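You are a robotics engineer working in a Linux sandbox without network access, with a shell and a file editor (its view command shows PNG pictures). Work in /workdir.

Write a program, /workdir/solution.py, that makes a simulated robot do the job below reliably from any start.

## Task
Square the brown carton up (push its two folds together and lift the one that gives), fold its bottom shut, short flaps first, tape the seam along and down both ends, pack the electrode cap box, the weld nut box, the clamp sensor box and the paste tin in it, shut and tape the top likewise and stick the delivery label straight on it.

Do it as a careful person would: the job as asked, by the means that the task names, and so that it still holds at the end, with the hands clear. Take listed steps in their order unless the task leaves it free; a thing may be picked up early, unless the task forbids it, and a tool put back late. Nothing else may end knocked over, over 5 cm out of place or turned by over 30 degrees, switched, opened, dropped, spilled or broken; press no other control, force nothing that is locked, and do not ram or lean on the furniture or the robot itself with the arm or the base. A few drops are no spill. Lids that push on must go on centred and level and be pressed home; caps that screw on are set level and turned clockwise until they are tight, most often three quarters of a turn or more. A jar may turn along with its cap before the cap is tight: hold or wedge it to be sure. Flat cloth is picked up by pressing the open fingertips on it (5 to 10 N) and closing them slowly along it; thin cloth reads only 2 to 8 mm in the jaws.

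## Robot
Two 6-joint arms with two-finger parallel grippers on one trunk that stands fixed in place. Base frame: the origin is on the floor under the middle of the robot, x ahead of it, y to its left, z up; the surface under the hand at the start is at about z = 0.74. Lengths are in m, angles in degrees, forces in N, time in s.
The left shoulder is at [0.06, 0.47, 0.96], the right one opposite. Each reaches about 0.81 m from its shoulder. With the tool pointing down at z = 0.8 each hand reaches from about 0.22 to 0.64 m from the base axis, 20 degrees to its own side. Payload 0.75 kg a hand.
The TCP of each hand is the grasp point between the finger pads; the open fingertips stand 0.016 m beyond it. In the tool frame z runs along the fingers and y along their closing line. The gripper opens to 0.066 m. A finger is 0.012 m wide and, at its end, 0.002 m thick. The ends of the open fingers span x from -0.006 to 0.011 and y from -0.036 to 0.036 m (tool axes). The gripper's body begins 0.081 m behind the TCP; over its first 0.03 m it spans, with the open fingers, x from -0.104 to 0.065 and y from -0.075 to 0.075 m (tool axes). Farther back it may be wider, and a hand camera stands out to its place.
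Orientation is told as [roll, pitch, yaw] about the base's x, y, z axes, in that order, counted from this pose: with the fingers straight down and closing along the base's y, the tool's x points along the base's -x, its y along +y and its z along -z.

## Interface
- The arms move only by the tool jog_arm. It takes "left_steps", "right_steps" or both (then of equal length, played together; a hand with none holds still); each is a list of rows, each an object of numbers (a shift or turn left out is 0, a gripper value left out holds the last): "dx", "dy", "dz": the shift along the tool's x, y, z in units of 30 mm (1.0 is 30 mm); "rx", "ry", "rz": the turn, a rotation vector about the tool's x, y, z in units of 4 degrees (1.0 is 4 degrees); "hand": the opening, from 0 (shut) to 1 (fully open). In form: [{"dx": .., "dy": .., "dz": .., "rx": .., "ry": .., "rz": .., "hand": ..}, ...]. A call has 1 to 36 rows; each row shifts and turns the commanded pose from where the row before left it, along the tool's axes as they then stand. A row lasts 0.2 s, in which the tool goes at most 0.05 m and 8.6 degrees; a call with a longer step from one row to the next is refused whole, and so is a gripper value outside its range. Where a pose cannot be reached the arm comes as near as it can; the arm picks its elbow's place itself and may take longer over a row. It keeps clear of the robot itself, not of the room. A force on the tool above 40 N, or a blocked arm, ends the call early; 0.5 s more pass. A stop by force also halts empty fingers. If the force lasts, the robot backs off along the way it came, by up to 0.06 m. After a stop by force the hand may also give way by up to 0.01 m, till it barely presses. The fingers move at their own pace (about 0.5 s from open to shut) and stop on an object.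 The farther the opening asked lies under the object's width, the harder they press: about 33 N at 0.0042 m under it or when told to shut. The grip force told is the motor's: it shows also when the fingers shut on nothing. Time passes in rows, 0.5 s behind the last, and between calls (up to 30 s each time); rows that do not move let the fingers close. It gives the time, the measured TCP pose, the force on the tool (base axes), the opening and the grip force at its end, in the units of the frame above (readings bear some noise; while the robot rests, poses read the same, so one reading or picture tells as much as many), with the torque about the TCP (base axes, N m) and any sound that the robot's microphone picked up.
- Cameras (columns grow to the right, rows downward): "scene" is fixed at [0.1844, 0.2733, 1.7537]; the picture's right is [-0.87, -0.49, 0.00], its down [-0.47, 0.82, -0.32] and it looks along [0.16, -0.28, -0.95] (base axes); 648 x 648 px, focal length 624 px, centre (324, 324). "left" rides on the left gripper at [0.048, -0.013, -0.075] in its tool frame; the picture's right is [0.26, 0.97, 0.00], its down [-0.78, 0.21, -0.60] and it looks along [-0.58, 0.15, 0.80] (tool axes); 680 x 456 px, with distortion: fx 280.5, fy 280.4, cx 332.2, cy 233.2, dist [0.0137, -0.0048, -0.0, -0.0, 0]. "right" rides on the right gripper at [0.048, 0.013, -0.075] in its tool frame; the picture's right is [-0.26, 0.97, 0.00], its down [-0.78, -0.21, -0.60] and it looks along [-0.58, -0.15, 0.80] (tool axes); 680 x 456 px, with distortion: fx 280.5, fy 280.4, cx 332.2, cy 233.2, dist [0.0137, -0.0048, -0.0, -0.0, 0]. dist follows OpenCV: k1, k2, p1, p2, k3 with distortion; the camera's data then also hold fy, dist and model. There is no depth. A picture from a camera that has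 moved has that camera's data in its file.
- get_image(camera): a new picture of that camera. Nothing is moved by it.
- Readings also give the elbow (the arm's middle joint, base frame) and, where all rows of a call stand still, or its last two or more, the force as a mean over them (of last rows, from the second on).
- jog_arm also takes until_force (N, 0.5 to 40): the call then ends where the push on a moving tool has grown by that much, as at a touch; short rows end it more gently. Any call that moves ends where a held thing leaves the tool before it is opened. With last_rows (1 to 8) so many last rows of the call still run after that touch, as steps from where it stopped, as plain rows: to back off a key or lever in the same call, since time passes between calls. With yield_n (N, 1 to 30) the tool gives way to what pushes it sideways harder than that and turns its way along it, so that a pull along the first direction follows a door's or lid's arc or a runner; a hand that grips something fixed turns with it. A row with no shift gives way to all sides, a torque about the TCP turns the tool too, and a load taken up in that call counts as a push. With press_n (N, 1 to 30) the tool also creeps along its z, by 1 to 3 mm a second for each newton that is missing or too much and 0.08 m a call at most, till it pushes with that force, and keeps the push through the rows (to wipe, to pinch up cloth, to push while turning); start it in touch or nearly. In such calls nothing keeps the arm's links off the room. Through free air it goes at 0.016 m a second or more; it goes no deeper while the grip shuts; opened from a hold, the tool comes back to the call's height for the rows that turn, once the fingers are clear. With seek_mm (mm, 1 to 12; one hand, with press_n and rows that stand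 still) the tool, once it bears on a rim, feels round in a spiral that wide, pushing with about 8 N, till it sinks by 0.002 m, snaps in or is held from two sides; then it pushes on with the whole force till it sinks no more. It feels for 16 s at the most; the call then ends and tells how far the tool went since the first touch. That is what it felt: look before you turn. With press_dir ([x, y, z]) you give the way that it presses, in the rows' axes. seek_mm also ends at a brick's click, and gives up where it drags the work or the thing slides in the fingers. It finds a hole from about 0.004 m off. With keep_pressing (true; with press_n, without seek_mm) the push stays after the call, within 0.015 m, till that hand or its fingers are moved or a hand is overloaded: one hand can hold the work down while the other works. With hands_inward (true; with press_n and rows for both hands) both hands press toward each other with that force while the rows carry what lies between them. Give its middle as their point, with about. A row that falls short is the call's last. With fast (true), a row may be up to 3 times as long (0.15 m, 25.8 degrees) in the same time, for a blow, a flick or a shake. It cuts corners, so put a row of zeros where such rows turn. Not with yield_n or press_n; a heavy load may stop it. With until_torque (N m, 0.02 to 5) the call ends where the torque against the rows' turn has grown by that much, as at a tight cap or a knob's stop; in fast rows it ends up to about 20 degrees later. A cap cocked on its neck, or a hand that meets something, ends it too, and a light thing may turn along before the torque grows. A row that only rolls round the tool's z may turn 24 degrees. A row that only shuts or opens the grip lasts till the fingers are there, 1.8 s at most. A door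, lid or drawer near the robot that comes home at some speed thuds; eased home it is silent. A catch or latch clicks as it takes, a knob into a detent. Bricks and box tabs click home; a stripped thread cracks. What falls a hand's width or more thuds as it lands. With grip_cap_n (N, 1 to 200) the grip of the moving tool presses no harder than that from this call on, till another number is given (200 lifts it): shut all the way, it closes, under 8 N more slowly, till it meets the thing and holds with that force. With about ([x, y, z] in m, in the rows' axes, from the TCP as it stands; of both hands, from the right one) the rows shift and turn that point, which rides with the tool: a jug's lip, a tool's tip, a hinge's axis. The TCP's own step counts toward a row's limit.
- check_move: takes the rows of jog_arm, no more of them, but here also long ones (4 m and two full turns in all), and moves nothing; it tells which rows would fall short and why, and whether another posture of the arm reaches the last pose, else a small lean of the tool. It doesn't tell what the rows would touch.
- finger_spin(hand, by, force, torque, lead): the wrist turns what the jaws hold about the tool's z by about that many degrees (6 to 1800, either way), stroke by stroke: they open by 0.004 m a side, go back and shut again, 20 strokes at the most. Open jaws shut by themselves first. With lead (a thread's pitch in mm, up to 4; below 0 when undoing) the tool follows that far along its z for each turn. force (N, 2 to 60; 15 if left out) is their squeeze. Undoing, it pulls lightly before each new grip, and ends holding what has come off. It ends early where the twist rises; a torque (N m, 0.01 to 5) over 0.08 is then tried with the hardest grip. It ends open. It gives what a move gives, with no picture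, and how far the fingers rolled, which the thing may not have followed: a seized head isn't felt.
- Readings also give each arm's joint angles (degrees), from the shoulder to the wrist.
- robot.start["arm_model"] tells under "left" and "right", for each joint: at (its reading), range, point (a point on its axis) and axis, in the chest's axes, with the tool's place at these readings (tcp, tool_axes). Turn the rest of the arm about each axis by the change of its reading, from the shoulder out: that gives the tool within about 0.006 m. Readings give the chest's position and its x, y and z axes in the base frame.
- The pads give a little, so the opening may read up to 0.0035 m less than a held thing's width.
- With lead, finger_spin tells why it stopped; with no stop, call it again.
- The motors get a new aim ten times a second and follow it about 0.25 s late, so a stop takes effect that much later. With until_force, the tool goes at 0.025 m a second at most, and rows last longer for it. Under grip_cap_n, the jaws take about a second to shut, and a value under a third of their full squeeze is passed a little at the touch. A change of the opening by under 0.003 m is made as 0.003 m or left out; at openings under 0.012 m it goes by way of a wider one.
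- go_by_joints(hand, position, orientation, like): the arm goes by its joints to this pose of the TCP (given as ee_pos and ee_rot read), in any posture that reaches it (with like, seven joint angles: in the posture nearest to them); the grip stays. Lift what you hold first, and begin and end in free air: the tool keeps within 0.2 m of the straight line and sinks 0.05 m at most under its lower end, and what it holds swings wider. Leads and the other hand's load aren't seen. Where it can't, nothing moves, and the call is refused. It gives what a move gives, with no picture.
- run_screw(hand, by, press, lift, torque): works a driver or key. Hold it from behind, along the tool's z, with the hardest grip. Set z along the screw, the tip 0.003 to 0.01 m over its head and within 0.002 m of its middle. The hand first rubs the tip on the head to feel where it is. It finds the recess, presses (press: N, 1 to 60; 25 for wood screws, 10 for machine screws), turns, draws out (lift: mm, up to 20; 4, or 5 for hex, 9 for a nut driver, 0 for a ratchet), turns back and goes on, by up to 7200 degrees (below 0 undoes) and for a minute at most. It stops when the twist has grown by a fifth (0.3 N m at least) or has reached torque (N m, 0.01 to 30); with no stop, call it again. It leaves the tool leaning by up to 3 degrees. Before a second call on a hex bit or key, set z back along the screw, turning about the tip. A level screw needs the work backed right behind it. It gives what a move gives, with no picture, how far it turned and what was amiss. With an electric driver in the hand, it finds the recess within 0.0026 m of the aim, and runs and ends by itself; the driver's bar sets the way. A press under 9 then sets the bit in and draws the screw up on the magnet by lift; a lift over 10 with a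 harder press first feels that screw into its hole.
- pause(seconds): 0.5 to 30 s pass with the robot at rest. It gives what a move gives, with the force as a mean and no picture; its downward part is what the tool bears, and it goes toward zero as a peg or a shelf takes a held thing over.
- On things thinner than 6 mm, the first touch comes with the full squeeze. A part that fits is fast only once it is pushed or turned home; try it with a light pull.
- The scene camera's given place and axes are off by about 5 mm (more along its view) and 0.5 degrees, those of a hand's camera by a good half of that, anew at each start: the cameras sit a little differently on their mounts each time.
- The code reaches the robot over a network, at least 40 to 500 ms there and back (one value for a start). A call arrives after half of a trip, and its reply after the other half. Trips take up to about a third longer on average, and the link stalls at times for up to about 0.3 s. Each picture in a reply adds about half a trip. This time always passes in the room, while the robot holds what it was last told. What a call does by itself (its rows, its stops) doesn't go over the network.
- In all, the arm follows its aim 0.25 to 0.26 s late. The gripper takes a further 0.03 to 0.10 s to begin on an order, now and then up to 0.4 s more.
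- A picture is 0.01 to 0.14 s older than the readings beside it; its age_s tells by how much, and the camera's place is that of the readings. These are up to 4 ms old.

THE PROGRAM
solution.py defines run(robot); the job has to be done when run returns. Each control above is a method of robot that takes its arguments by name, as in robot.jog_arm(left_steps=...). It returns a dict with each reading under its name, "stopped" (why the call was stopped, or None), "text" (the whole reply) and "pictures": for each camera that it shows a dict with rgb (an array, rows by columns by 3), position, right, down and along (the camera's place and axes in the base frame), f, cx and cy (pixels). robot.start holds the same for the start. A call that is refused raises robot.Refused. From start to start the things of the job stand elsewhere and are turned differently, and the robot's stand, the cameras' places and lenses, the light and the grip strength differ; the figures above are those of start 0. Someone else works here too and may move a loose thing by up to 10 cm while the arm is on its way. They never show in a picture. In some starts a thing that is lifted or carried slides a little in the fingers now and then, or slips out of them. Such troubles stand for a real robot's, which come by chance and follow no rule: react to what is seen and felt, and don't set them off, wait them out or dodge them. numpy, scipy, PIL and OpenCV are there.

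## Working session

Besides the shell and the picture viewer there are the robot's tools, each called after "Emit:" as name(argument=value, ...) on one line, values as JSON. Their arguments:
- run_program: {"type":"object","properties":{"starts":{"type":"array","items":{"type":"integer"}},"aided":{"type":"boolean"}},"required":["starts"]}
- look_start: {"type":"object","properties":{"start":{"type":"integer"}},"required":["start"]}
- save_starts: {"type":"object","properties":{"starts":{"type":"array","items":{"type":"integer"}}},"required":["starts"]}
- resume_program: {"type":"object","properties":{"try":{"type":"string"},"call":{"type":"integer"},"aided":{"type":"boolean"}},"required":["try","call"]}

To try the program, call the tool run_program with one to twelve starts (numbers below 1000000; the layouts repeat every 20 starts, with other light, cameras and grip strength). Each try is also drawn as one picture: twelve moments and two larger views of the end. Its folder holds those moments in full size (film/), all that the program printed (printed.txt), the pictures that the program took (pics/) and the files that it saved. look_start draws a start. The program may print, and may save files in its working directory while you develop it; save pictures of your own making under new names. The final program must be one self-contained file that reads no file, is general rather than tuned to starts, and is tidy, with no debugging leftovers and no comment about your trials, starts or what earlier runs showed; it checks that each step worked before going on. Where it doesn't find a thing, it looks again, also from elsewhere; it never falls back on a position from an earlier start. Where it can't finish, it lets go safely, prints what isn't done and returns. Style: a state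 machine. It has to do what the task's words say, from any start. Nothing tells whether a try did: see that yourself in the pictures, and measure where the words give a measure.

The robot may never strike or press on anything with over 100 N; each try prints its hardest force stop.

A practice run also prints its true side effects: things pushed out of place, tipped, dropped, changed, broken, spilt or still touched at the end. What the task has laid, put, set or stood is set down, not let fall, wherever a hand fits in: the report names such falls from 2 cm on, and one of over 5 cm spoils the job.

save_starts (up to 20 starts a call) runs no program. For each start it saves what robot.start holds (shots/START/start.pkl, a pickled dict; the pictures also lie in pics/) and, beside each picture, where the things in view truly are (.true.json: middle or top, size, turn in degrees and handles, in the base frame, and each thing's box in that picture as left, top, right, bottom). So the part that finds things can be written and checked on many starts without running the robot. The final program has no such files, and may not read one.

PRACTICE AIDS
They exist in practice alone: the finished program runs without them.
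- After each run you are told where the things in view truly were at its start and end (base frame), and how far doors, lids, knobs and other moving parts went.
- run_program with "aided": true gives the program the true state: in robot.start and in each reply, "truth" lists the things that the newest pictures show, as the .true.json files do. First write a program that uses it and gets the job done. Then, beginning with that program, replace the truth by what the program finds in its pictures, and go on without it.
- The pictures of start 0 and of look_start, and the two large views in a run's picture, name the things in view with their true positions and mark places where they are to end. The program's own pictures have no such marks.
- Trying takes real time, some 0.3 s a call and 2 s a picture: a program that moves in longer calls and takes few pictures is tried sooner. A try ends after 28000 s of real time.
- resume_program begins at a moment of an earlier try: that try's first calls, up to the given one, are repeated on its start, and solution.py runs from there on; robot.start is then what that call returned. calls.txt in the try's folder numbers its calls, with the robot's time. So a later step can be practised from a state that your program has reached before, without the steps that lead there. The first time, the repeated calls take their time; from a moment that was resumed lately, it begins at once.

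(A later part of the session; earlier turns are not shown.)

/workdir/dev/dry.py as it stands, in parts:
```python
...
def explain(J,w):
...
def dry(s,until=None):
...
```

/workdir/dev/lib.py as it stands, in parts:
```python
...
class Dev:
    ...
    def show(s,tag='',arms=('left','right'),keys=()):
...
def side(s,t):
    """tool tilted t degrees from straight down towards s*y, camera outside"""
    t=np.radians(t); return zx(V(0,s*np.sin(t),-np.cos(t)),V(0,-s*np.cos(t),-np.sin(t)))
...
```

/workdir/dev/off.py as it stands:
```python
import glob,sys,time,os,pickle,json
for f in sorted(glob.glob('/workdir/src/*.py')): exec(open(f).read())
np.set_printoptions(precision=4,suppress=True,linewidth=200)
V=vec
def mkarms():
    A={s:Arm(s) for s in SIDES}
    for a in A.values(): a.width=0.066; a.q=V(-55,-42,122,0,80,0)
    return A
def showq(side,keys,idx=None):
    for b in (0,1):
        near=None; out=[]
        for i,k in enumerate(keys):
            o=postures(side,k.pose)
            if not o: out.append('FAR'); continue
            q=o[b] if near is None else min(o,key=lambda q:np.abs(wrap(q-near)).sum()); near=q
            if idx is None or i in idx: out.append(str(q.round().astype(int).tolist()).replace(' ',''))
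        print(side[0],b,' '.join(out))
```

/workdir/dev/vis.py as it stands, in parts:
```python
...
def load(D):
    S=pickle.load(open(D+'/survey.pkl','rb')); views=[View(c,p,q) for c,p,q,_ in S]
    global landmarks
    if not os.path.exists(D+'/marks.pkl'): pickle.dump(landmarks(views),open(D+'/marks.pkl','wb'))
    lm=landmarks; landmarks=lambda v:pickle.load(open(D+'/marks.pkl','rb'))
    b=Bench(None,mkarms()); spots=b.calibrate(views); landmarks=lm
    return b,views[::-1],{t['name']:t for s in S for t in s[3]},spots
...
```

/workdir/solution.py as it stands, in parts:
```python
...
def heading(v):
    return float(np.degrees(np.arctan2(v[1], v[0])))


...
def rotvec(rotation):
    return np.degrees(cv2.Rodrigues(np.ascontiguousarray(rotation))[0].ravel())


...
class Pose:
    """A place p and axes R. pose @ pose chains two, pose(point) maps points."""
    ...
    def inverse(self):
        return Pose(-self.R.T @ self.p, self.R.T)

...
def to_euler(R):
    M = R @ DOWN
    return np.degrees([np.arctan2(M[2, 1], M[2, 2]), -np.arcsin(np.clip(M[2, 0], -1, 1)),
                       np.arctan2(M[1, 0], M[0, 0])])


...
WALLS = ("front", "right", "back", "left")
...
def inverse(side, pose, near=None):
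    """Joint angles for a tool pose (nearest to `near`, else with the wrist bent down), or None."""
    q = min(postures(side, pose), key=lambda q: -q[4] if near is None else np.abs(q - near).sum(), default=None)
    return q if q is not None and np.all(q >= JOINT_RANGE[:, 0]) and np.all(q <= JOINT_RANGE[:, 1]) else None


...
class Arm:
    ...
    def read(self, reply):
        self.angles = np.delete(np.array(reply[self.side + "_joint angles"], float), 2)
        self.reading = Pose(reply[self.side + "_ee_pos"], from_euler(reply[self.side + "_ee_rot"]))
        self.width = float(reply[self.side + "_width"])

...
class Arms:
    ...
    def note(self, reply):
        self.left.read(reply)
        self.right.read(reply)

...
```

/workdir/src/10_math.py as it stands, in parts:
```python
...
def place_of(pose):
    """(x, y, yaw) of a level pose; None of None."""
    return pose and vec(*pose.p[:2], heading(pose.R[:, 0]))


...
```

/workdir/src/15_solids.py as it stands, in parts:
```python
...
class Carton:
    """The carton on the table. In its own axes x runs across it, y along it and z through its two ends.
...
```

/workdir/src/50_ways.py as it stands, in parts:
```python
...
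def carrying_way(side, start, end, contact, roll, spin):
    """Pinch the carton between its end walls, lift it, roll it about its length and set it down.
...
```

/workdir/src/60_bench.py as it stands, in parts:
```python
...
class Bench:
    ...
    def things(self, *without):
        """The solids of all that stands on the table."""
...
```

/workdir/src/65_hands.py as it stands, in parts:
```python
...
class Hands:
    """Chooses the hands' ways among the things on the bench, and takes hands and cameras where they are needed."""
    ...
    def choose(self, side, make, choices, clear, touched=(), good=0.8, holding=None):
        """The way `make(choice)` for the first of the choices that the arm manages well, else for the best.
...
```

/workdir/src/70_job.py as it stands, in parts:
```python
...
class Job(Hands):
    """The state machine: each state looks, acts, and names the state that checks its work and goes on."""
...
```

```bash
cd /workdir; cat src/70_job.py; cat dev/dry.py dev/two.sh
```

```text
# ---------------------------------------------------------------- the job

SURVEY = np.array([[56, 26, 78, -25, 60, 126], [44, 22, 81, -11, 56, -91], [73, 31, 92, -69, 67, -109], [66, -30, 118, -33, 70, -22],
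                   [-36, 7, 134, 63, 90, -38], [-23, 12, 101, 63, 96, 27], [-27, -15, 150, 82, 60, 138]], float)
UNSEEN = [span((0.1, 0.8), (-0.8, 0.8), (TABLE, 0.83)), span((0.5, 0.85), (-0.7, 0.7), (TABLE, 0.88)),
          span((0.58, 0.85), (-0.7, 0.7), (TABLE, 1.03)), BACK_WALL]
WORK_SPOTS = [(x, y, yaw) for x in (0.375, 0.355) for yaw in (12, 16) for y in (-0.175, -0.16, -0.195)]
UPRIGHT = [(0, 0)]
SLANTED = [(0, 0), (20, 0), (-20, 0), (40, 0), (-40, 0), (0, 15), (0, -15), (25, 15), (-25, 15), (25, -15), (-25, -15), (55, 0), (-55, 0)]


def held_gun(grip):
    return Load("gun", grip, 0.02, GUN_PARTS, GUN_MASS, GUN_CENTRE, ROLLER)


def held_item(item, grip):
    return Load(item, grip, item.size[1], [item.solid(Pose())], 0.1)


class Job(Hands):
    """The state machine: each state looks, acts, and names the state that checks its work and goes on."""

    def __init__(self, robot):
        super().__init__(robot)
        self.failures = Counter()
        self.done = []
        self.spot = self.gun_home = None

    # ------------------------------------------------------------ getting ready

    def survey(self):
        """Look over the bench with both hands, calibrate arms and cameras, and find all things."""
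        arms, bench, views = self.arms, self.bench, []
        for side in SIDES:
            arms.anchor(side)
        arms.travel("left", PARK, UNSEEN)
        aside = vec(5, -3, 0, 0, -4, 25) * (0, 1, -1)[self.failures["survey"] % 3]
        for side in ("right", "left"):
            for q in SURVEY + aside:
                arms.travel(side, q, UNSEEN, margin=0.04)
                views.insert(0, bench.picture(side))
            arms.travel(side, PARK, UNSEEN)
        views.insert(0, bench.picture("scene"))
        spots = bench.calibrate(views)
        found = {"leaflet": bench.find_leaflet(spots), "carton": bench.find_flat_carton(views), "tape gun": bench.find_gun(views),
                 "label": bench.find_label(views), **{item.name: bench.find_item(item, views) for item in bench.items}}
        for name in found:
            if not found[name]:
                raise Failed(f"the {name} is not to be seen")
        return "clear"

    def clear(self):
        """Move aside any item that lies where the carton or the hands have to go."""
        bench = self.bench
        self.spot = self.spot or self.choose_spot()
        needed = [span((-0.125, 0.125), (-0.16, 0.175), (0, 0.3)).moved(level((*self.spot[:2], TABLE), self.spot[2]))]
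        if bench.carton.lying:
            ways = self.opening_ways("items")
            needed += bench.carton.solids() + bench.carton.opened(ways[0].choice[0], 135).solids()
            needed += [solid for way in ways for q in way.path or () for solid in self.arms[way.side].solids(q, 0)]
        needed = Crowd(needed)
        for item in sorted(self.loose_items(), key=lambda item: -item.pose.p[1]):
            if needed.distance(item.solid().skin(0.015)) < 0.006:
                places = [(x, y) for x in np.arange(0.24, 0.5, 0.04) for y in np.arange(0.08, 0.5, 0.04)]
                places = [place for place in places if needed.distance(drum((*place, TABLE + 0.02), 0.055, 0.04)) > 0.01]
                self.move_item(item, sorted(places, key=lambda place: norm(place - vec(0.26, 0.1))))
                return "clear"
        return "square" if bench.carton.lying else "fold_short"

    def choose_spot(self):
        """The place for the carton at which both hands and the tape gun reach all of it best."""
        fixed = self.bench.things("carton", "items")

        def merit(spot):
            merits = []
            for carton in (Carton(spot), Carton(spot, sealed=True)):
                merits += [way.merit for way in self.short_flap_ways(carton, fixed)]
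                merits += [self.taping(carton, GUN_GRIP, fixed).merit]
            return min(merits)

        return first_good(((spot, merit(spot)) for spot in WORK_SPOTS), lambda option: option[1], 0.6)[0]

    def loose_items(self):
        return [item for item in self.bench.items if item.pose]

    # ------------------------------------------------------------ the carton

    def look_at_carton(self):
        self.look_round("carton", self.bench.find_carton, self.bench.carton.middle.p, "left", "right")
        return self.bench.carton

    def approach_carton(self, plan):
        bench = self.bench
        find = bench.find_flat_carton if bench.carton.spread == FLAT else bench.find_carton
        return self.approach("carton", find, lambda: bench.carton.middle, plan)

    def opening_ways(self, *without):
        carton, things = self.bench.carton, self.bench.things("carton", *without)
        x, y, yaw = place_of(carton.underside())
        goals = [level((np.clip(x, 0.34, 0.38), np.clip(y - 0.03, -0.24, aside), TABLE), np.clip(yaw, -5, 12)) for aside in (-0.19, -0.21, -0.17)]

        def ways(goal):
            choices = [(goal, pitch, along) for pitch in (0, -15, -30, -40) for along in (-0.01, -0.03, 0.015)]
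            return [self.choose(side, lambda choice: opening_way(side, carton, *choice)
                                + (creasing_way(*choice) if side == "right" else []), choices, things) for side in SIDES]

        return first_good(map(ways, goals), least_merit, 0.6)

    def square(self):
        """Open the carton into a tube and crease it so that it stays square."""
        bench = self.bench
        left, right = self.approach_carton(self.opening_ways)
        flat, count = bench.carton, len(left.keys)
        bench.expect(flat.opened(left.choice[0], 90), flat, flat.opened(left.choice[0], 60))
        self.arms.follow(left=left.keys, right=right.keys[:count])
        if not bench.find_carton(bench.pictures("left", "right")) or bench.carton.spread < 70:
            raise Failed("the carton has not opened")
        keys = creasing_way(bench.carton.underside(), *right.choice[1:])
        bench.expect(bench.carton, bench.carton.opened(bench.carton.underside(), 62))
        self.arms.follow(right=keys[:2])
        self.shift("left", vec(0, 0.03, 0.004))
        self.shift("left", vec(-0.02, 0.08, 0.1))
        self.arms.follow(right=keys[2:])
        return "stand"

    def carry(self, end, roll, contacts):
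        """Carry the carton between both hands, rolling it by so much, till it stands as `end` does."""
        bench = self.bench

        def ways(contact):
            spins = {"left": (70, 40, 0, 110, 180), "right": (-90 if roll == 90 else -roll, 0)}
            return [self.choose(side, lambda spin: carrying_way(side, bench.carton.middle, end.middle, vec(*contact), roll, spin),
                                spins[side], bench.things("carton")) for side in SIDES]

        both = self.approach_carton(lambda: first_good(map(ways, contacts), least_merit, 0.6))
        bench.expect(end, bench.carton)
        self.follow(*both)

    def stand(self):
        """Stand the squared carton on its top flaps, so that its bottom is up."""
        carton = self.look_at_carton()
        if not carton.lying:
            return "fold_short"
        if abs(carton.spread - 90) > 9:
            self.note_failure("square", "the carton has sprung back")
            return "clear"
        self.tick("square the carton up")
        self.carry(Carton(self.spot, spread=carton.spread), 90, [(-0.02, 0, 0.025), (-0.02, 0, 0.04), (0, 0, 0.025)])
        return "fold_short"

    def short_flap_ways(self, carton, things):
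        return [self.choose(side, lambda tilt: short_flap_way(side, carton, tilt), (62, 58, 54), things) for side in SIDES]

    def fold_short(self):
        """Fold both short flaps in and lean the front flap on them."""
        bench = self.bench
        carton = self.look_at_carton()
        if carton.lying:
            return "stand"
        if min(carton.flaps[1], carton.flaps[3]) > 70 and carton.flaps[0] > 25:
            return "fold_long"
        ways = self.approach_carton(lambda: self.short_flap_ways(bench.carton, bench.things("carton")))
        bench.expect(bench.carton.changed(flaps=(39, 86, 0, 86)), bench.carton)
        self.follow(*ways)
        carton = self.look_at_carton()
        if min(carton.flaps[1], carton.flaps[3]) < 70 or carton.flaps[0] < 25:
            raise Failed("the short flaps have sprung up")
        return "fold_long"

    def fold_long(self):
        """Fold both long flaps down; the left hand stays on them."""
        arms, bench = self.arms, self.bench
        back, = self.approach_carton(lambda: [self.choose("right", lambda slant: back_flap_way(bench.carton, slant), (20, 10, 30),
                                                          bench.things("carton"))])
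        carton = bench.carton
        arms.follow(right=back.keys[:2])
        arms.grip("right", 0)
        if not 0.001 < arms.right.width < 0.009:
            raise Failed("the right hand has missed the back flap")
        bench.expect(carton.changed(flaps=carton.flaps * (1, 1, 0, 1) + (0, 0, 75, 0)), carton)
        arms.follow(right=back.keys[2:-1])
        front = self.choose("left", lambda tilt: front_flap_way(carton, tilt), (42, 35, 50), bench.things("carton") + arms.right.solids())
        self.enter(front)
        arms.follow(left=front.keys[:-1])
        arms.grip("right", back.keys[-1].opening)
        arms.follow(right=back.keys[-1:])
        arms.follow(left=front.keys[-1:])
        bench.expect(carton.changed(flaps=[90] * 4), carton.changed(flaps=(90, 90, 30, 90)))
        self.look_round("carton", bench.find_carton, carton.middle.p, "right")
        if bench.carton.flaps.min() < 80:
            raise Failed("the long flaps are not shut")
        return "fetch_gun"

    # ------------------------------------------------------------ taping

    def gun_way(self, gun, opening):
        def way(twist):
            return lowering_way(gun @ Pose(GUN_GRIP.p, turn(twist * Z) @ GUN_GRIP.R), opening, 0.08 if opening else 0.14)

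        return self.choose("right", way, (0, 5, -5, 10, -10, 15, -15, 20, -20), self.bench.things("gun"), good=0.35)

    def fetch_gun(self):
        arms, bench = self.arms, self.bench
        self.look_round("tape gun", bench.find_gun, bench.gun(0.05, 0, 0), "right")
        way, = self.approach("tape gun", bench.find_gun, lambda: bench.gun, lambda: [self.gun_way(bench.gun, 0.05)])
        self.follow(way)
        arms.grip("right", 0)
        if not 0.014 < arms.right.width < 0.028:
            raise Failed("the right hand has missed the tape gun")
        self.gun_home, bench.gun, arms.right.load = bench.gun, None, held_gun(GUN_GRIP)
        self.shift("right", 0.14 * Z)
        return "tape"

    def taping(self, carton, grip, things):
        """The gun's whole way over the carton."""
        return self.choose("right", lambda leans: sum(taping_way(carton, grip, *leans), []),
                           [(near, far) for far in (58, 54) for near in (-25, -35, -15)], things, holding=held_gun(grip))

    def tape(self):
        """Run a strip up the right end, along the seam and down the left end."""
        arms, bench = self.arms, self.bench
        carton, things = bench.carton, bench.things("carton")
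        way = self.taping(carton, GUN_GRIP, things)
        self.enter(way)
        grip = bench.find_grip(bench.pictures("left", "right"), GUN_GRIP) or GUN_GRIP
        arms.right.load = held_gun(grip)
        first, second = taping_way(carton, grip, *way.choice)
        arms.follow(right=first)
        gun = [solid for q in arms.right.line(arms.right.q, second) or () for solid in arms.right.solids(q)]
        steady = self.choose("left", lambda choice: steadying_way(carton, *choice),
                             [(along, tilt, bearing) for bearing in (-60, -40, -20) for tilt in (45, 35, 55) for along in (0.09, 0.06)],
                             things + gun)
        self.shift("left", vec(0, 0.02, 0.03))
        self.enter(steady)
        self.follow(steady)
        arms.follow(right=second)
        self.shift("left", 0.04 * Z)
        return "return_gun"

    def return_gun(self):
        arms, bench = self.arms, self.bench
        way = self.gun_way(self.gun_home, None)
        self.enter(way)
        self.follow(way)
        arms.grip("right", 0.05)
        bench.gun, arms.right.load = arms.right.goal @ GUN_GRIP.inverse(), NOTHING
        self.shift("right", 0.08 * Z)
        return "check_tape"

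    def check_tape(self):
        carton = self.look_at_carton()
        if carton.flaps.min() < 80:
            raise Failed("the flaps have opened")
        self.tick("shut and tape the top" if carton.sealed else "shut and tape the bottom")
        return "label" if carton.sealed else "turn_over"

    def turn_over(self):
        """Turn the carton onto its taped bottom."""
        carton = self.bench.carton
        self.carry(Carton(self.spot, spread=180 - carton.spread, sealed=True), 180, [(0, 0, -0.015), (0, 0, -0.03), (0, 0, 0)])
        return "pack"

    # ------------------------------------------------------------ the items

    def approach_item(self, item, plan):
        return self.approach(item.name, lambda views: self.bench.find_item(item, views), lambda: item.pose, plan)[0]

    def handling(self, side, item, tilts, onward):
        """The ways to take an item and to put it down, which `onward(side, load)` gives, for the grip that suits both."""
        things = self.bench.things(item)

        def ways(grip):
            taking = self.choose(side, lambda grip: lowering_way(item.pose @ grip, FULL_OPENING), [grip], things)
            return [taking, onward(side, held_item(item, grip)) if taking.merit > 0 else taking]

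        return first_good(map(ways, item.grips(tilts)), least_merit, 0.5)

    def take(self, item, plan):
        """Grip an item and lift it; gives the hand and its load."""
        way = self.approach_item(item, lambda: plan()[:1])
        arm = self.arms[way.side]
        self.follow(way)
        self.arms.grip(way.side, 0)
        if abs(arm.width - item.size[1] + 0.001) > 0.005:
            raise Failed(f"the {way.side} hand has missed the {item.name}")
        arm.load = held_item(item, way.choice)
        item.pose = None
        self.shift(way.side, 0.08 * Z)
        return way.side, arm.load

    def put(self, way):
        """Set the item in the hand down at the end of the way, and leave it."""
        arm = self.arms[way.side]
        item, opening = arm.load.thing, min(arm.load.width + 0.012, FULL_OPENING)
        self.enter(way)
        self.follow(way)
        self.arms.grip(way.side, opening)
        item.pose, arm.load = item.resting(place_of(arm.goal @ arm.load.grip.inverse())), NOTHING
        self.arms.follow(**{way.side: [Key(key.pose, opening, pace=0.012) for key in way.keys[-2::-1]]})

    def move_item(self, item, places, suits=lambda pose: True):
        """Take an item to the first of the places that is free and suits."""
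        things = self.bench.things(item)
        crowd = Crowd(things + FURNITURE[1:])
        poses = (item.resting((*place, yaw)) for place in places for yaw in range(0, 180, 30))
        poses = list(islice((pose for pose in poses if crowd.distance(item.solid(pose).skin(0.02)) > 0.025 and suits(pose)), 24))

        def setting(side, load):
            flips = [pose @ level(0 * Z, flip) for pose in poses for flip in (0, 180)]
            return self.choose(side, lambda pose: lowering_way(pose @ load.grip, None), flips, things, holding=load)

        def plan():
            return first_good((self.handling(side, item, SLANTED, setting) for side in SIDES), least_merit, 0.4)

        self.put(setting(*self.take(item, plan)))

    def packing(self, side, load):
        carton, item = self.bench.carton, load.thing
        choices = [(spin, lean) for lean in (5, 10, 0) for spin in np.arange(90, 450, 30 if item.round else 180)]
        return self.choose(side, lambda choice: packing_way(carton, item, load.grip, *choice), choices,
                           self.bench.things(item, "carton"), carton.solids(), 0.5, load)

    def pack(self):
        """Put the next item into the carton; the left hand first brings it into the right one's reach if need be."""
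        bench = self.bench
        if not self.loose_items():
            return "fold_short"
        self.look_at_carton()
        item = min(self.loose_items(), key=lambda item: norm(item.pose.p - shoulder("right")))

        def plan():
            return self.handling("right", item, UPRIGHT, self.packing)

        def suits(pose):
            return self.choose("right", lambda grip: lowering_way(pose @ grip, FULL_OPENING), item.grips(UPRIGHT), bench.things(item)).merit > 0.5

        if plan()[0].merit < 0.4:
            places = [(x, y) for y in np.arange(0.0, 0.1, 0.015) for x in np.arange(0.22, 0.33, 0.02)]
            self.move_item(item, sorted(places, key=lambda place: norm(place - vec(0.25, 0.04))), suits)
        self.park("left")
        self.put(self.packing(*self.take(item, plan)))
        item.pose = None
        self.tick("pack the " + item.name)
        return "pack"

    def label(self):
        return None

    # ------------------------------------------------------------ running

    def tick(self, step):
        if step not in self.done:
            self.done.append(step)

    def note_failure(self, state, reason):
        print(f"{state}: {reason}")
        self.failures[state] += 1
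        if self.failures[state] > 3:
            raise Failed(reason)
exec(open('/workdir/dev/off.py').read())
import traceback
class FR:
    class Refused(Exception): pass
    start={}
def fake(s):
    def note(self,r):
        for n in SIDES:
            a=self[n]
            if not hasattr(a,'q'): a.q=PARK.copy(); a.width=0.066; a.angles=a.q; a.reading=forward(n,a.q); continue
            a.angles=a.q; a.reading=forward(n,a.q)
            if a.opening is not None:
                a.width=a.opening
                if a.opening==0:
                    p=a.goal.p; b=J.bench
                    for it in b.items:
                        if it.pose and norm(it.pose.p-p)<0.03: a.width=it.size[1]
                    if b.gun and norm(b.gun(GUN_GRIP.p)-p)<0.02 : a.width=0.02
                    elif J.state=='fold_long': a.width=0.004
                    elif J.state.startswith('label'): a.width=0.0005
                    if a.load.thing: a.width=a.load.width
    Arms.note=note
    def jog(self,**k): J.rows+=max(len(v) for v in k.values() if isinstance(v,list)); self.note(None)
    Arms.jog=jog
    global J
    J=Job(FR()); J.rows=0; b=J.bench; J.log=[]
    place,gun,label,items,fx=pickle.load(open('/workdir/dev/lay%d.pkl'%s,'rb'))
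    b.carton=Carton(place,lying=True,spread=FLAT); b.gun=Pose(*gun); b.label=Pose(*label); b.feeder=[FEEDER.moved(b.label)]
    for it,p in zip(b.items,items): it.pose=Pose(*p)
    b.fixtures=[Solid(Pose(p,R),z) for p,R,z in fx]
    b.pictures=lambda *a:[]
    for n in dir(b):
        if n.startswith('find_'): setattr(b,n,lambda *a:True)
    def fc(v): b.expect(b.carton); return True
    b.find_carton=fc; b.find_grip=lambda v,g:g
    en=J.enter
    def enter(*ways):
        J.log[-1]+=' '+'/'.join(explain(J,w) for w in ways if w.merit<LIM) if min(w.merit for w in ways)<LIM else ''
        en(*ways)
    J.enter=enter
    pk=J.park
    def park(side):
        if sys._getframe(1).f_code.co_name=='watch': J.log[-1]+=' PARK'+side[0]
        pk(side)
    J.park=park
    mi=J.move_item
    def move_item(it,*a): J.log[-1]+=' >'+it.name[:2]; mi(it,*a)
    J.move_item=move_item
    return J
def explain(J,w):
    if w.path is None: return w.side[0]+'X'
    a=J.arms[w.side]; P=np.array(w.path); cf=[comfort(q) for q in P]; i=int(np.argmin(cf)); o='%s%.1f'%(w.side[0],w.merit)
    if cf[i]<w.merit+0.11: return o+'q%s@%d/%d'%(str(P[i].round().astype(int).tolist()).replace(' ',''),i,len(P))
    b=J.bench; wd=a.width; ws=[]
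    for k in filled_in(w.keys): wd=wd if k.opening is None else k.opening; ws.append(wd)
    G={'table':FURNITURE[:1],'plat':FURNITURE[1:],'leaf':b.fixtures,'feed':b.feeder,'gun':[p.moved(b.gun) for p in GUN_PARTS] if b.gun else [],'carton':b.carton.solids(),**{it.name[:2]:[it.solid()] for it in b.items if it.pose}}
    r=[]
    for n,g in G.items():
        for soft in (0,1):
            d=[a.clearance(q,Crowd(g),None if soft else x)/(0.015 if soft else 0.02) for q,x in zip(P,ws)] if g else [9]
            r.append((abs(min(d)-w.merit),n,int(np.argmin(d))))
    return o+'%s@%d/%d'%(*min(r)[1:],len(P))
LIM=float(os.environ.get('LIM',0.5))
def dry(s,until=None):
    J=fake(s); J.state='clear'; t0=time.time()
    try:
        while J.state and J.state!=until and len(J.log)<60:
            J.log.append(J.state+':'); t=time.time(); J.state=getattr(J,J.state)()
            if time.time()-t>8: J.log[-1]+=' [%.0fs]'%(time.time()-t)
    except Failed as e: J.log[-1]+=' FAILED %s @%s'%(e,[f.lineno and f.name for f in traceback.extract_tb(e.__traceback__)][1:])
    print(s,J.spot,'%ds rows%d'%(time.time()-t0,J.rows),' '.join(l for l in J.log if not l.endswith(':')),flush=True)
    return J
if __name__=='__main__':
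    for s in map(int,sys.argv[1:]): dry(s)
#!/bin/bash
# two.sh script starts... : split over two cores
export OMP_NUM_THREADS=1 OPENBLAS_NUM_THREADS=1
s=$1; shift; a=(); b=(); i=0; for x in "$@"; do if ((i++%2)); then b+=($x); else a+=($x); fi; done
python3 /workdir/dev/$s ${a[@]} > /tmp/a.txt 2>&1 & python3 /workdir/dev/$s ${b[@]} > /tmp/b.txt 2>&1; wait; cat /tmp/a.txt /tmp/b.txt
```

View /workdir/start0/pics/000_scene.png

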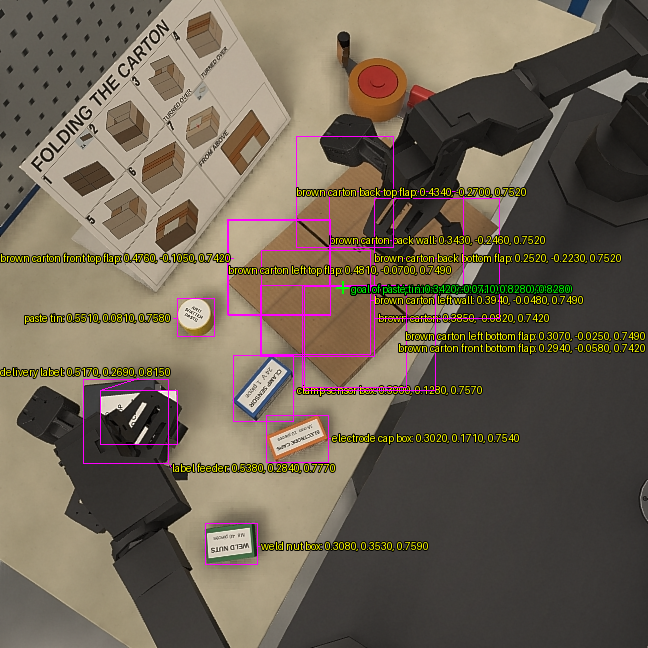

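```bash
cd /workdir; cat dev/off.py dev/mk2.sh dev/mont.py dev/e29.py; ls runs | tail -5; ls runs/060_start19 2>/dev/null; ls runs/055*; cat runs/055*/printed.txt | tail -30; python3 -c "
import json;d=json.load(open('shots/0/pics/000_scene.true.json')) if 0 else None"; ls shots/0 shots/0/pics
```

```text
import glob,sys,time,os,pickle,json
for f in sorted(glob.glob('/workdir/src/*.py')): exec(open(f).read())
np.set_printoptions(precision=4,suppress=True,linewidth=200)
V=vec
def mkarms():
    A={s:Arm(s) for s in SIDES}
    for a in A.values(): a.width=0.066; a.q=V(-55,-42,122,0,80,0)
    return A
def showq(side,keys,idx=None):
    for b in (0,1):
        near=None; out=[]
        for i,k in enumerate(keys):
            o=postures(side,k.pose)
            if not o: out.append('FAR'); continue
            q=o[b] if near is None else min(o,key=lambda q:np.abs(wrap(q-near)).sum()); near=q
            if idx is None or i in idx: out.append(str(q.round().astype(int).tolist()).replace(' ',''))
        print(side[0],b,' '.join(out))
#!/bin/bash
cd /workdir; cat src/10_math.py src/15_solids.py src/20_arms.py dev/hooks.py dev/$1 > solution.py; python3 -m py_compile solution.py
import sys,glob
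from PIL import Image
# usage: mont.py cols scale files...   (file may be name:l,t,r,b)
cols=int(sys.argv[1]); sc=float(sys.argv[2]); ims=[]
for f in sys.argv[3:]:
    c=None
    if ':' in f: f,c=f.split(':'); c=tuple(map(int,c.split(',')))
    for g in sorted(glob.glob(f)):
        im=Image.open(g).convert('RGB')
        if c: im=im.crop(c)
        ims.append(im.resize((int(im.width*sc),int(im.height*sc)),Image.LANCZOS))
w=max(i.width for i in ims); h=max(i.height for i in ims)
M=Image.new('RGB',(w*min(cols,len(ims)),h*((len(ims)+cols-1)//cols)))
for k,i in enumerate(ims): M.paste(i,((k%cols)*w,(k//cols)*h))
M.save('/workdir/v/a.png')
import pickle
PARK=vec(-55,-42,122,0,80,0)
SURVEY=np.array([[56,26,78,-25,60,126],[44,22,81,-11,56,-91],[73,31,92,-69,67,-109],[66,-30,118,-33,70,-22],[-36,7,134,63,90,-38],[-23,12,101,63,96,27],[-27,-15,150,82,60,138]],float)
UNSEEN=[span((0.1,0.8),(-0.8,0.8),(TABLE,0.83)),span((0.5,0.85),(-0.7,0.7),(TABLE,0.88)),span((0.58,0.85),(-0.7,0.7),(TABLE,1.03)),BACK_WALL]
def run(robot):
    A=Arms(robot); out=[]
    def pic(c):
        r=robot.get_image(camera=c); out.append((c,r['pictures'][c],A[c].angles if c in SIDES else None,r.get('truth')))
    for s in SIDES: A.anchor(s)
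    A.travel('left',PARK,UNSEEN)
    for s in ('right','left'):
        for q in SURVEY: A.travel(s,q,UNSEEN,margin=0.04); pic(s)
        A.travel(s,PARK,UNSEEN)
    pic('scene'); pickle.dump(out,open('survey.pkl','wb'))
060_start14
060_start15
060_start16
060_start18
060_start19
calls.txt
film
film.png
marks.pkl
pics
printed.txt
solution.py
survey.pkl
a_s.pkl
a_s.png
calls.txt
film
film.png
pics
printed.txt
solution.py
state.pkl
wl.pkl
   grip [ 0.0392 -0.0024 -0.0113] [ 0.  -2.4  1.3] roller [ 0.0007  0.1357 -0.0121] w 0.0197
0.0
[  1. 141. -10.] t215 R e[2,-3,-3] r[1,0,0] F[2,20,-9] box[321,-197,876] -88.0 90
[ -1. 143. -29.] t217 R e[1,-2,-1] r[1,0,0] F[-1,0,0] box[321,-197,876] -88.0 90
[  0. 143. -47.] t218 R e[1,-2,0] r[1,0,0] F[1,4,-1] box[321,-197,876] -88.0 90
[ -0. 146. -63.] t219 R e[0,-1,0] r[1,0,0] F[1,25,-11] box[321,-197,876] -88.0 90
[ -1. 172. -43.] t221 R e[-1,0,-1] r[1,0,0] F[1,15,-8] box[321,-198,876] -88.0 90
[ -1. 202. -24.] t223 R e[-1,0,-3] r[0,0,0] F[1,4,-12] box[321,-198,876] -88.0 90
  NOTE heard: snap
[ -3. 222.  27.] t225 R e[-2,1,-3] r[0,0,0] F[3,21,-5] box[321,-198,876] -88.0 90
[ -1. 240.  68.] t228 R e[-1,0,-2] r[0,0,0] F[1,21,-3] box[321,-198,876] -88.0 90
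[ -3. 260. 107.] t230 R e[-2,1,-3] r[0,0,0] F[2,20,-3] box[321,-198,876] -88.0 90
[ -3. 279. 143.] t232 R e[-1,1,-6] r[-1,0,0] F[1,8,-6] box[321,-198,876] -88.0 90
[ -0. 297. 188.] t234 R e[0,-1,-1] r[-1,0,0] F[-1,-18,-12] box[321,-198,876] -88.0 90
shots/0:
pics
start.pkl

shots/0/pics:
000_left.json
000_left.png
000_left.true.json
000_right.json
000_right.png
000_right.true.json
000_scene.json
000_scene.png
000_scene.true.json
```

```bash
cd /workdir; python3 - <<'E'
import re
p='src/70_job.py'; s=open(p).read()
s=s.replace('''                             [(along, tilt, bearing) for bearing in (-60, -40, -20) for tilt in (45, 35, 55) for along in (0.09, 0.06)],
''','''                             [(0.068, 0.1, tilt, bearing, spin) for bearing in (-30, -45, -15) for spin in (-90, 0)
                              for tilt in (65, 72, 55)],
''')
s=s.replace('''"right": (-90 if roll == 90 else -roll, 0)}''','''"right": (-90, -80, -70, 90) if roll == 90 else (-roll, 0)}''')
open(p,'w').write(s)
E
cat > dev/harness.py <<'E'


# ======== development harness
import pickle, sys, types, traceback, time, glob, os
np.set_printoptions(precision=3, suppress=True, linewidth=200)
def mm(v): return str(np.round(np.asarray(v)*1000).astype(int).tolist()).replace(' ','')
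def dg(v): return str(np.round(np.asarray(v)).astype(int).tolist()).replace(' ','')
def pl(p): return '(%d,%d,%.1f)'%(round(p[0]*1000),round(p[1]*1000),p[2])
class Proxy:
    def __init__(s, robot): s.r=robot; s.n=0; s.t=0; s.Refused=robot.Refused; s.start=robot.start; s.truth={}; s.last=None; s.pics=0
    def __getattr__(s, name):
        f=getattr(s.r,name)
        def call(**k):
            s.n+=1
            r=f(**k); s.last=r; s.t=r.get('time',s.t)
            if name=='get_image': s.pics+=1
            for t in r.get('truth') or []: s.truth[t['name']]=t
            if r.get('stopped'): print('   STOP #%d t%d'%(s.n,s.t),r['stopped'],'F',dg(r['left_wrist_force']),dg(r['right_wrist_force']))
            for l in r['text'].split('\n'):
                if 'heard' in l or 'short' in l or 'left the' in l or 'slid' in l: print('   NOTE #%d t%d'%(s.n,s.t),l[:200])
            return r
        return call
def true_carton(T):
    try:
        w=[np.array(T[n]['middle']) for n in ('brown carton','brown carton back wall','brown carton left wall')]
    except KeyError: return '?'
    c=(w[0]+w[1])/2; d=w[2]-c
    s='%s z%d'%(pl([c[0],c[1],heading(d)-90]),c[2]*1000)
    s+=' sp%s'%T['brown carton left wall'].get('now')
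    for e in ('bottom','top'): s+=' %s%s'%(e[0],[T.get('brown carton %s %s flap'%(n,e),{}).get('now') for n in WALLS])
    return s.replace(', ',',')
def hook(J,P):
    b=J.bench
    def wrapf(name,show):
        f=getattr(Bench,name)
        def g(self,*a):
            r=f(self,*a)
            try: print('   #%d t%d %s %s %s'%(P.n,P.t,name[5:],'ok' if r else 'NO',show(r,*a)))
            except Exception as e: print('   log',name,repr(e))
            return r
        setattr(Bench,name,g)
    def tr(n):
        t=P.truth.get(n)
        return '' if not t else '| %s %s'%(mm(t.get('middle',t.get('top'))),t.get('turn'))
    def sc(r,*a):
        c=b.carton; return '%s sp%.0f %s'%(pl(c.place),c.spread,dg(c.flaps))+(' | '+true_carton(P.truth) if P.truth else '')
    wrapf('find_carton',sc); wrapf('find_flat_carton',sc)
    wrapf('find_item',lambda r,it,v:'%s %s %s'%(it.name[:5],pl(place_of(it.pose)),tr(it.name)))
    wrapf('find_gun',lambda r,v:'%s %s'%(pl(place_of(b.gun)),str(P.truth.get('red tape gun',{}).get('handles',''))[:150]))
    wrapf('find_label',lambda r,v:'%s %s'%(pl(place_of(b.label)),tr('delivery label')))
    wrapf('find_grip',lambda r,v,g:'%s %s'%(mm((g.inverse()@r).p),rotvec((g.inverse()@r).R).round(1)))
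    en=Hands.enter
    def enter(self,*ways):
        print('   #%d enter'%P.n,*['%s %.1f %s'%(w.side[0],w.merit,short(w.choice)) for w in ways]); en(self,*ways)
    Hands.enter=enter
def short(c):
    if isinstance(c,Pose): return 'P'+mm(c.p)+dg(to_euler(c.R))
    if isinstance(c,(tuple,list)): return '('+','.join(map(short,c))+')'
    return '%.3g'%c if isinstance(c,(float,int,np.number)) else str(c)
def register():
    m=types.ModuleType('sol'); m.__dict__.update(globals()); sys.modules['sol']=m
    for v in list(globals().values()):
        if isinstance(v,type) and v.__module__==Pose.__module__ and v is not Pose: v.__module__='sol'
    Pose.__module__='sol'
def save(J,P,state):
    J.robot=J.arms.robot=J.bench.robot=None
    pickle.dump((J,P.n,state),open('state_%d.pkl'%P.n,'wb'))
    J.robot=J.arms.robot=J.bench.robot=P
def snap(J,*cams):
    for c in cams or ('scene',): J.bench.robot.get_image(camera=c)
def run(robot):
    register(); P=Proxy(robot); state='survey'
    if RESUME:
        J,P.n,state=pickle.load(open('/workdir/runs/%s/state_%d.pkl'%RESUME[:2],'rb'))
        J.robot=J.arms.robot=J.bench.robot=P; J.arms.note(robot.start)
        if len(RESUME)>2: state=RESUME[2]
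    else: J=Job(P)
    hook(J,P); step=Job.step; t0=time.process_time()
    def stepped(self,state):
        print('#%d t%d cpu%d pic%d == %s'%(P.n,P.t,time.process_time()-t0,P.pics,state)); save(self,P,state)
        if state in UNTIL and (not RESUME or P.n>RESUME[1]): raise SystemExit
        try: return step(self,state)
        except (Failed,robot.Refused) as e:
            print('   FAILED #%d'%P.n,e,[f.name for f in traceback.extract_tb(e.__traceback__)][2:])
            if not RECOVER: snap(self,'scene','left','right'); print(true_carton(P.truth)); raise SystemExit
            raise
    Job.step=stepped
    try: J.run(state)
    except SystemExit: pass
    except Exception: traceback.print_exc(file=sys.stdout)
    print('end #%d t%d cpu%d'%(P.n,P.t,time.process_time()-t0))
E
cat > dev/b.sh <<'E'
#!/bin/bash
# b.sh "RESUME" "UNTIL" RECOVER [extra.py] : development build
cd /workdir; { cat src/*.py dev/harness.py; [ -n "$4" ] && cat dev/$4; echo "RESUME=${1:-None}"; echo "UNTIL='$2'.split()"; echo "RECOVER=${3:-0}"; } > solution.py; python3 -m py_compile solution.py
E
chmod +x dev/b.sh
cat >> src/70_job.py <<'E'

    def step(self, state):
        return getattr(self, state)()

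    def run(self, state="survey"):
        while state:
            state = self.step(state)


def run(robot):
    Job(robot).run()
E
sed -i 's/self.failures = Counter()/self.robot, self.failures = robot, Counter()/' src/70_job.py
python3 -c "
import json;d=json.load(open('shots/0/pics/000_scene.true.json'))
for t in (d if isinstance(d,list) else d['things'] if 'things' in d else [d]): print(str(t)[:260])" | cut -c1-260 | head -24
```

```text
{'name': 'brown carton', 'centre': [0.385, -0.082, 0.742], 'size': [0.24, 0.101, 0.004], 'yaw': -104.0, 'tilt': 0, 'foot_top_z': [0.74, 0.743], 'box': [260, 285, 374, 356]}
{'name': 'electrode cap box', 'centre': [0.302, 0.171, 0.754], 'size': [0.088, 0.04, 0.028], 'yaw': 52.0, 'tilt': 0, 'foot_top_z': [0.74, 0.768], 'box': [266, 415, 328, 462]}
{'name': 'brown carton inside', 'top': [0.342, -0.071, 0.828], 'size': [0.228, 0.158], 'yaw': -104.0}
{'name': 'weld nut box', 'centre': [0.308, 0.353, 0.759], 'size': [0.07, 0.048, 0.038], 'yaw': 37.0, 'tilt': 0, 'foot_top_z': [0.74, 0.778], 'box': [205, 523, 257, 564]}
{'name': 'clamp sensor box', 'centre': [0.39, 0.128, 0.757], 'size': [0.095, 0.045, 0.034], 'yaw': 82.0, 'tilt': 0, 'foot_top_z': [0.74, 0.774], 'box': [233, 355, 293, 421]}
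{'name': 'paste tin', 'centre': [0.551, 0.081, 0.758], 'size': [0.056, 0.056, 0.037], 'yaw': -179.0, 'tilt': 0, 'foot_top_z': [0.74, 0.777], 'box': [177, 298, 214, 336]}
{'name': 'delivery label', 'centre': [0.517, 0.269, 0.815], 'size': [0.076, 0.114, 0.0], 'yaw': -55.0, 'tilt': 0, 'foot_top_z': [0.814, 0.816], 'box': [100, 390, 177, 444]}
{'name': 'label feeder', 'centre': [0.538, 0.284, 0.777], 'size': [0.12, 0.118, 0.075], 'yaw': -55.0, 'tilt': 0, 'foot_top_z': [0.74, 0.815], 'box': [83, 379, 168, 463]}
{'name': 'brown carton left bottom flap', 'centre': [0.307, -0.025, 0.749], 'handles': [[0.266, -0.043, 0.75]], 'moves': 'turns', 'axis': [-0.25, -0.97, 0.03], 'pivot': [0.349, -0.036, 0.749], 'now': 0.0, 'shut_open': [90.0, 0.0], 'box': [302, 285, 406, 387]}
{'name': 'brown carton front bottom flap', 'centre': [0.294, -0.058, 0.742], 'handles': [[0.27, -0.012, 0.742]], 'moves': 'turns', 'axis': [0.25, 0.97, 0.0], 'pivot': [0.336, -0.069, 0.742], 'now': 0.0, 'shut_open': [90.0, 0.0], 'box': [304, 286, 435, 390]}
{'name': 'brown carton left wall', 'centre': [0.394, -0.048, 0.749], 'moves': 'turns', 'axis': [-0.97, 0.25, 0.0], 'pivot': [0.373, -0.13, 0.75], 'now': 2.0, 'shut_open': [90.0, 0.0], 'box': [261, 250, 370, 354]}
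{'name': 'brown carton back bottom flap', 'centre': [0.252, -0.223, 0.752], 'handles': [[0.209, -0.252, 0.752]], 'moves': 'turns', 'axis': [-0.25, -0.97, 0.0], 'pivot': [0.294, -0.234, 0.752], 'now': 0.0, 'shut_open': [90.0, 0.0], 'box': [374, 198, 499, 318]}
{'name': 'brown carton back wall', 'centre': [0.343, -0.246, 0.752], 'moves': 'turns', 'axis': [-0.97, 0.25, 0.0], 'pivot': [0.313, -0.362, 0.75], 'now': 178.0, 'shut_open': [90.0, 0.0], 'box': [329, 191, 463, 286]}
{'name': 'brown carton left top flap', 'centre': [0.481, -0.07, 0.749], 'handles': [[0.515, -0.079, 0.749]], 'moves': 'turns', 'axis': [0.25, 0.97, -0.03], 'pivot': [0.439, -0.059, 0.749], 'now': 0.0, 'shut_open': [90.0, 0.0], 'box': [228, 220, 330, 315]}
{'name': 'brown carton front top flap', 'centre': [0.476, -0.105, 0.742], 'handles': [[0.51, -0.114, 0.742]], 'moves': 'turns', 'axis': [-0.25, -0.97, 0.0], 'pivot': [0.434, -0.094, 0.742], 'now': 0.0, 'shut_open': [90.0, 0.0], 'box': [227, 219, 330, 314]}
{'name': 'brown carton back top flap', 'centre': [0.434, -0.27, 0.752], 'handles': [[0.467, -0.278, 0.752]], 'moves': 'turns', 'axis': [0.25, 0.97, 0.0], 'pivot': [0.392, -0.259, 0.752], 'now': 0.0, 'shut_open': [90.0, 0.0], 'box': [296, 136, 393, 247]}
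```

```bash
cd /workdir; time dev/two.sh dry.py 7 0 2 4
```

```text
7 (0.375, -0.175, 12) 2s rows915 clear: >el clear: >cl turn_over: r-0.2table@26/29 FAILED the right hand cannot get at its work @['turn_over', 'carry', 'approach_carton', 'approach', 'enter', 'enter']
2 (0.375, -0.175, 12) 2s rows912 clear: >cl clear: >we turn_over: r-0.2table@26/29 FAILED the right hand cannot get at its work @['turn_over', 'carry', 'approach_carton', 'approach', 'enter', 'enter']
0 (0.375, -0.175, 12) 2s rows859 clear: >cl turn_over: r-0.4gun@26/29 FAILED the right hand cannot get at its work @['turn_over', 'carry', 'approach_carton', 'approach', 'enter', 'enter']
4 (0.375, -0.175, 12) 2s rows811 turn_over: r-0.9gun@28/29 FAILED the right hand cannot get at its work @['turn_over', 'carry', 'approach_carton', 'approach', 'enter', 'enter']
real	0m5.575s
user	0m10.658s
sys	0m0.088s
```

```bash
cd /workdir; sed -i "s/T\[n\]\['middle'\]/T[n]['centre']/; s/t.get('middle',t.get('top'))),t.get('turn')/t['centre']),t.get('yaw')/" dev/harness.py
cat > /tmp/t1.py <<'E'
exec(open('/workdir/dev/dry.py').read().split("if __name__")[0])
J=dry(7,'turn_over'); b=J.bench
end=Carton(J.spot,sealed=True)
for roll in (180,-180):
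  for spin in (-180,0,-90,90):
    keys=carrying_way('right',b.carton.middle,end.middle,V(0,0,-0.015),roll,spin)
    w=J.choose('right',lambda c:keys,[0],b.things('carton'))
    print(roll,spin,explain(J,w))
    showq('right',keys,(1,4,6,8,10,12,14))
E
python3 /tmp/t1.py; grep -n "def \|roll\|turn" dev/e2[2-4].py | head -40
```

```text
7 (0.375, -0.175, 12) 2s rows915 clear: >el clear: >cl
180 -180 rX
r 0 [-5,37,111,69,88,30] [-5,26,112,69,92,40] [-5,29,109,68,97,69] [-6,29,115,75,101,124] [-6,20,118,74,92,-170] [-5,22,111,70,94,-136] [-5,46,108,70,86,-156]
r 1 [-5,37,111,-111,-88,-150] [-5,26,112,-111,-92,-140] [-5,29,109,-112,-97,-111] [-6,29,115,-105,-101,-56] [-6,20,118,-106,-92,10] [-5,22,111,-110,-94,44] [-5,46,108,-110,-86,24]
180 0 r-1.2table@26/29
r 0 [-5,37,111,69,88,-150] [-5,26,112,69,92,-140] [-5,29,109,68,97,-111] [-6,29,115,75,101,-56] [-6,20,118,74,92,10] [-5,22,111,70,94,44] [-5,46,108,70,86,24]
r 1 [-5,37,111,-111,-88,30] [-5,26,112,-111,-92,40] [-5,29,109,-112,-97,69] [-6,29,115,-105,-101,124] [-6,20,118,-106,-92,-170] [-5,22,111,-110,-94,-136] [-5,46,108,-110,-86,-156]
180 -90 rX
r 0 [-6,45,109,74,98,115] [-6,33,112,76,100,124] [-7,28,118,77,95,153] [-6,22,115,69,93,-140] [-5,28,109,71,102,-80] [-6,28,112,76,101,-52] [-6,54,104,74,96,-70]
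r 1 [-6,45,109,-106,-98,-65] [-6,33,112,-104,-100,-56] [-7,28,118,-103,-95,-27] [-6,22,115,-111,-93,40] [-5,28,109,-109,-102,100] [-6,28,112,-104,-101,128] [-6,54,104,-106,-96,110]
180 90 r-0.9gun@27/29
r 0 [-6,45,109,74,98,-65] [-6,33,112,76,100,-56] [-7,28,118,77,95,-27] [-6,22,115,69,93,40] [-5,28,109,71,102,100] [-6,28,112,76,101,128] [-6,54,104,74,96,110]
r 1 [-6,45,109,-106,-98,115] [-6,33,112,-104,-100,124] [-7,28,118,-103,-95,153] [-6,22,115,-111,-93,-140] [-5,28,109,-109,-102,-80] [-6,28,112,-104,-101,-52] [-6,54,104,-106,-96,-70]
-180 -180 r0.7gun@0/29
r 0 [-5,37,111,69,88,30] [-5,26,112,69,92,40] [-6,26,115,75,91,8] [-5,32,108,77,101,-52] [-4,27,105,69,99,-105] [-5,22,111,70,94,-136] [-5,46,108,70,86,-156]
r 1 [-5,37,111,-111,-88,-150] [-5,26,112,-111,-92,-140] [-6,26,115,-105,-91,-172] [-5,32,108,-103,-101,128] [-4,27,105,-111,-99,75] [-5,22,111,-110,-94,44] [-5,46,108,-110,-86,24]
-180 0 rX
r 0 [-5,37,111,69,88,-150] [-5,26,112,69,92,-140] [-6,26,115,75,91,-172] [-5,32,108,77,101,128] [-4,27,105,69,99,75] [-5,22,111,70,94,44] [-5,46,108,70,86,24]
r 1 [-5,37,111,-111,-88,30] [-5,26,112,-111,-92,40] [-6,26,115,-105,-91,8] [-5,32,108,-103,-101,-52] [-4,27,105,-111,-99,-105] [-5,22,111,-110,-94,-136] [-5,46,108,-110,-86,-156]
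-180 -90 r-1.0gun@26/29
r 0 [-6,45,109,74,98,115] [-6,33,112,76,100,124] [-4,34,105,71,101,98] [-4,26,108,70,93,44] [-6,26,115,78,96,-21] [-6,28,112,76,101,-52] [-6,54,104,74,96,-70]
r 1 [-6,45,109,-106,-98,-65] [-6,33,112,-104,-100,-56] [-4,34,105,-109,-101,-82] [-4,26,108,-110,-93,-136] [-6,26,115,-102,-96,159] [-6,28,112,-104,-101,128] [-6,54,104,-106,-96,110]
-180 90 rX
r 0 [-6,45,109,74,98,-65] [-6,33,112,76,100,-56] [-4,34,105,71,101,-82] [-4,26,108,70,93,-136] [-6,26,115,78,96,159] [-6,28,112,76,101,128] [-6,54,104,74,96,110]
r 1 [-6,45,109,-106,-98,115] [-6,33,112,-104,-100,124] [-4,34,105,-109,-101,98] [-4,26,108,-110,-93,44] [-6,26,115,-102,-96,-21] [-6,28,112,-104,-101,-52] [-6,54,104,-106,-96,-70]
dev/e22.py:1:def run(robot):
dev/e23.py:1:def run(robot):
dev/e23.py:4:    def rl(): return '%s'%((B.inverse()(d.right.pose(d.right.point))*1000).round())
dev/e24.py:1:def run(robot):
dev/e24.py:4:    def rl(): return '%s'%((B.inverse()(d.right.pose(d.right.point))*1000).round())
```

```bash
cd /workdir; sed -i 's/sealed=True), 180, \[/sealed=True), -180, [/; s/if roll == 90 else (-roll, 0)}/if roll == 90 else (roll, 0)}/' src/70_job.py; time dev/two.sh dry.py $(seq 0 19) | sed "s/@\[.*//" | cut -c1-330
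```

```text
0 (0.375, -0.175, 12) 2s rows859 clear: >cl turn_over: r-0.6gun@28/29 FAILED the right hand cannot get at its work 
2 (0.375, -0.175, 12) 7s rows2445 clear: >cl clear: >we pack: >el r0.3carton@7/9 pack: >we r0.2carton@8/9 pack: >cl r0.2carton@7/9 pack: >pa r0.2carton@7/9
4 (0.375, -0.175, 12) 2s rows811 turn_over: r-0.3gun@28/29 FAILED the right hand cannot get at its work 
6 (0.375, -0.175, 12) 2s rows936 clear: >cl fetch_gun: r0.5q[-13,4,133,0,44,162]@0/4 return_gun: r0.5q[-13,-1,131,0,50,162]@1/6 turn_over: r-0.4gun@28/29 FAILED the right hand cannot get at its work 
8 (0.375, -0.175, 12) 7s rows2447 clear: >el pack: >el r0.3carton@7/9 pack: >cl r0.2carton@7/9 pack: >we r0.2carton@8/9 pack: >pa r0.2carton@7/9
10 (0.375, -0.175, 12) 7s rows2342 clear: >cl fetch_gun: r0.4q[-18,19,110,0,51,163]@0/4 return_gun: r0.4q[-18,12,106,0,62,163]@0/6 pack: r0.3carton@7/9 pack: >we r0.2carton@8/9 pack: >pa r0.2carton@7/9 pack: >cl r0.2carton@7/9 fetch_gun: r0.4q[-18,19,110,0,51,163]@0/4 return_gun: r0.4q[-18,12,106,0,62,163]@0/6
12 (0.375, -0.175, 12) 8s rows2545 clear: >el pack: >cl r0.2carton@7/9 pack: >pa r0.2carton@7/9 pack: >el r0.3carton@7/9 pack: >we r0.2carton@8/9
14 (0.375, -0.175, 12) 10s rows2553 clear: >el clear: >cl square: l0.5q[64,61,54,-3,32,67]@4/19 pack: >we r0.2carton@8/9 pack: >pa r0.2carton@7/9 pack: >el r0.3carton@7/9 pack: >cl r0.2carton@7/9
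16 (0.375, -0.175, 12) 8s rows2463 clear: >cl l0.5carton@3/4 turn_over: r0.3gun@0/29 pack: >cl r0.2carton@7/9 pack: >we r0.2carton@8/9 pack: >el r0.3carton@7/9 pack: >pa r0.2carton@7/9
18 (0.375, -0.175, 12) 3s rows871 clear: >el square: r0.0gun@2/33 stand: r0.5gun@0/21 turn_over: r-0.3gun@28/29 FAILED the right hand cannot get at its work 
1 (0.375, -0.175, 12) 8s rows2453 clear: >cl fetch_gun: r0.4q[-23,17,113,0,50,164]@0/4 return_gun: r0.4q[-23,10,109,0,61,164]@0/6 pack: >we r0.2carton@8/9 pack: >el r0.3carton@7/9 pack: >pa r0.2carton@7/9 pack: >cl r0.2carton@7/9 fetch_gun: r0.4q[-23,17,113,0,50,164]@0/4 return_gun: r0.4q[-23,10,109,0,61,164]@0/6
3 (0.375, -0.175, 12) 8s rows2500 clear: >el clear: >we square: l0.3q[41,63,50,29,43,8]@4/22 pack: >el r0.3carton@7/9 pack: >we r0.2carton@8/9 pack: >pa r0.2carton@7/9 pack: >cl r0.2carton@7/9
5 (0.375, -0.175, 12) 8s rows2479 clear: >cl clear: >el pack: >cl r0.2carton@7/9 pack: >we r0.2carton@8/9 pack: >pa r0.2carton@7/9 pack: >el r0.3carton@7/9
7 (0.375, -0.175, 12) 8s rows2433 clear: >el clear: >cl pack: >we r0.2carton@8/9 pack: >pa r0.2carton@7/9 pack: >el r0.3carton@7/9 pack: >cl r0.2carton@7/9
9 (0.375, -0.175, 12) 7s rows2288 pack: r0.3carton@7/9 pack: >cl r0.2carton@7/9 pack: >we r0.2carton@8/9 pack: >pa r0.2carton@7/9
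11 (0.375, -0.175, 12) 8s rows2372 clear: >cl pack: r0.5q[70,52,49,0,79,-109]@0/4 r0.3carton@7/9 pack: >we r0.2carton@8/9 pack: >cl r0.2carton@7/9 pack: >pa r0.2carton@7/9
13 (0.375, -0.175, 12) 3s rows845 clear: >el turn_over: r-0.2gun@28/29 FAILED the right hand cannot get at its work 
15 (0.375, -0.175, 12) 7s rows2393 clear: >cl l0.4q[55,54,47,-19,70,66]@0/4 pack: >cl r0.2carton@7/9 pack: >el r0.3carton@7/9 pack: >we r0.2carton@8/9 pack: >pa r0.2carton@7/9
17 (0.355, -0.16, 12) 2s rows240 clear: >el stand: r-0.1gun@1/22 FAILED the right hand cannot get at its work 
19 (0.375, -0.175, 12) 7s rows2496 clear: >cl clear: >el turn_over: r0.5gun@0/29 pack: >cl r0.2carton@7/9 pack: >we r0.2carton@8/9 pack: >pa r0.2carton@7/9 pack: >el r0.3carton@7/9
real	1m12.221s
user	2m13.013s
sys	0m0.229s
```

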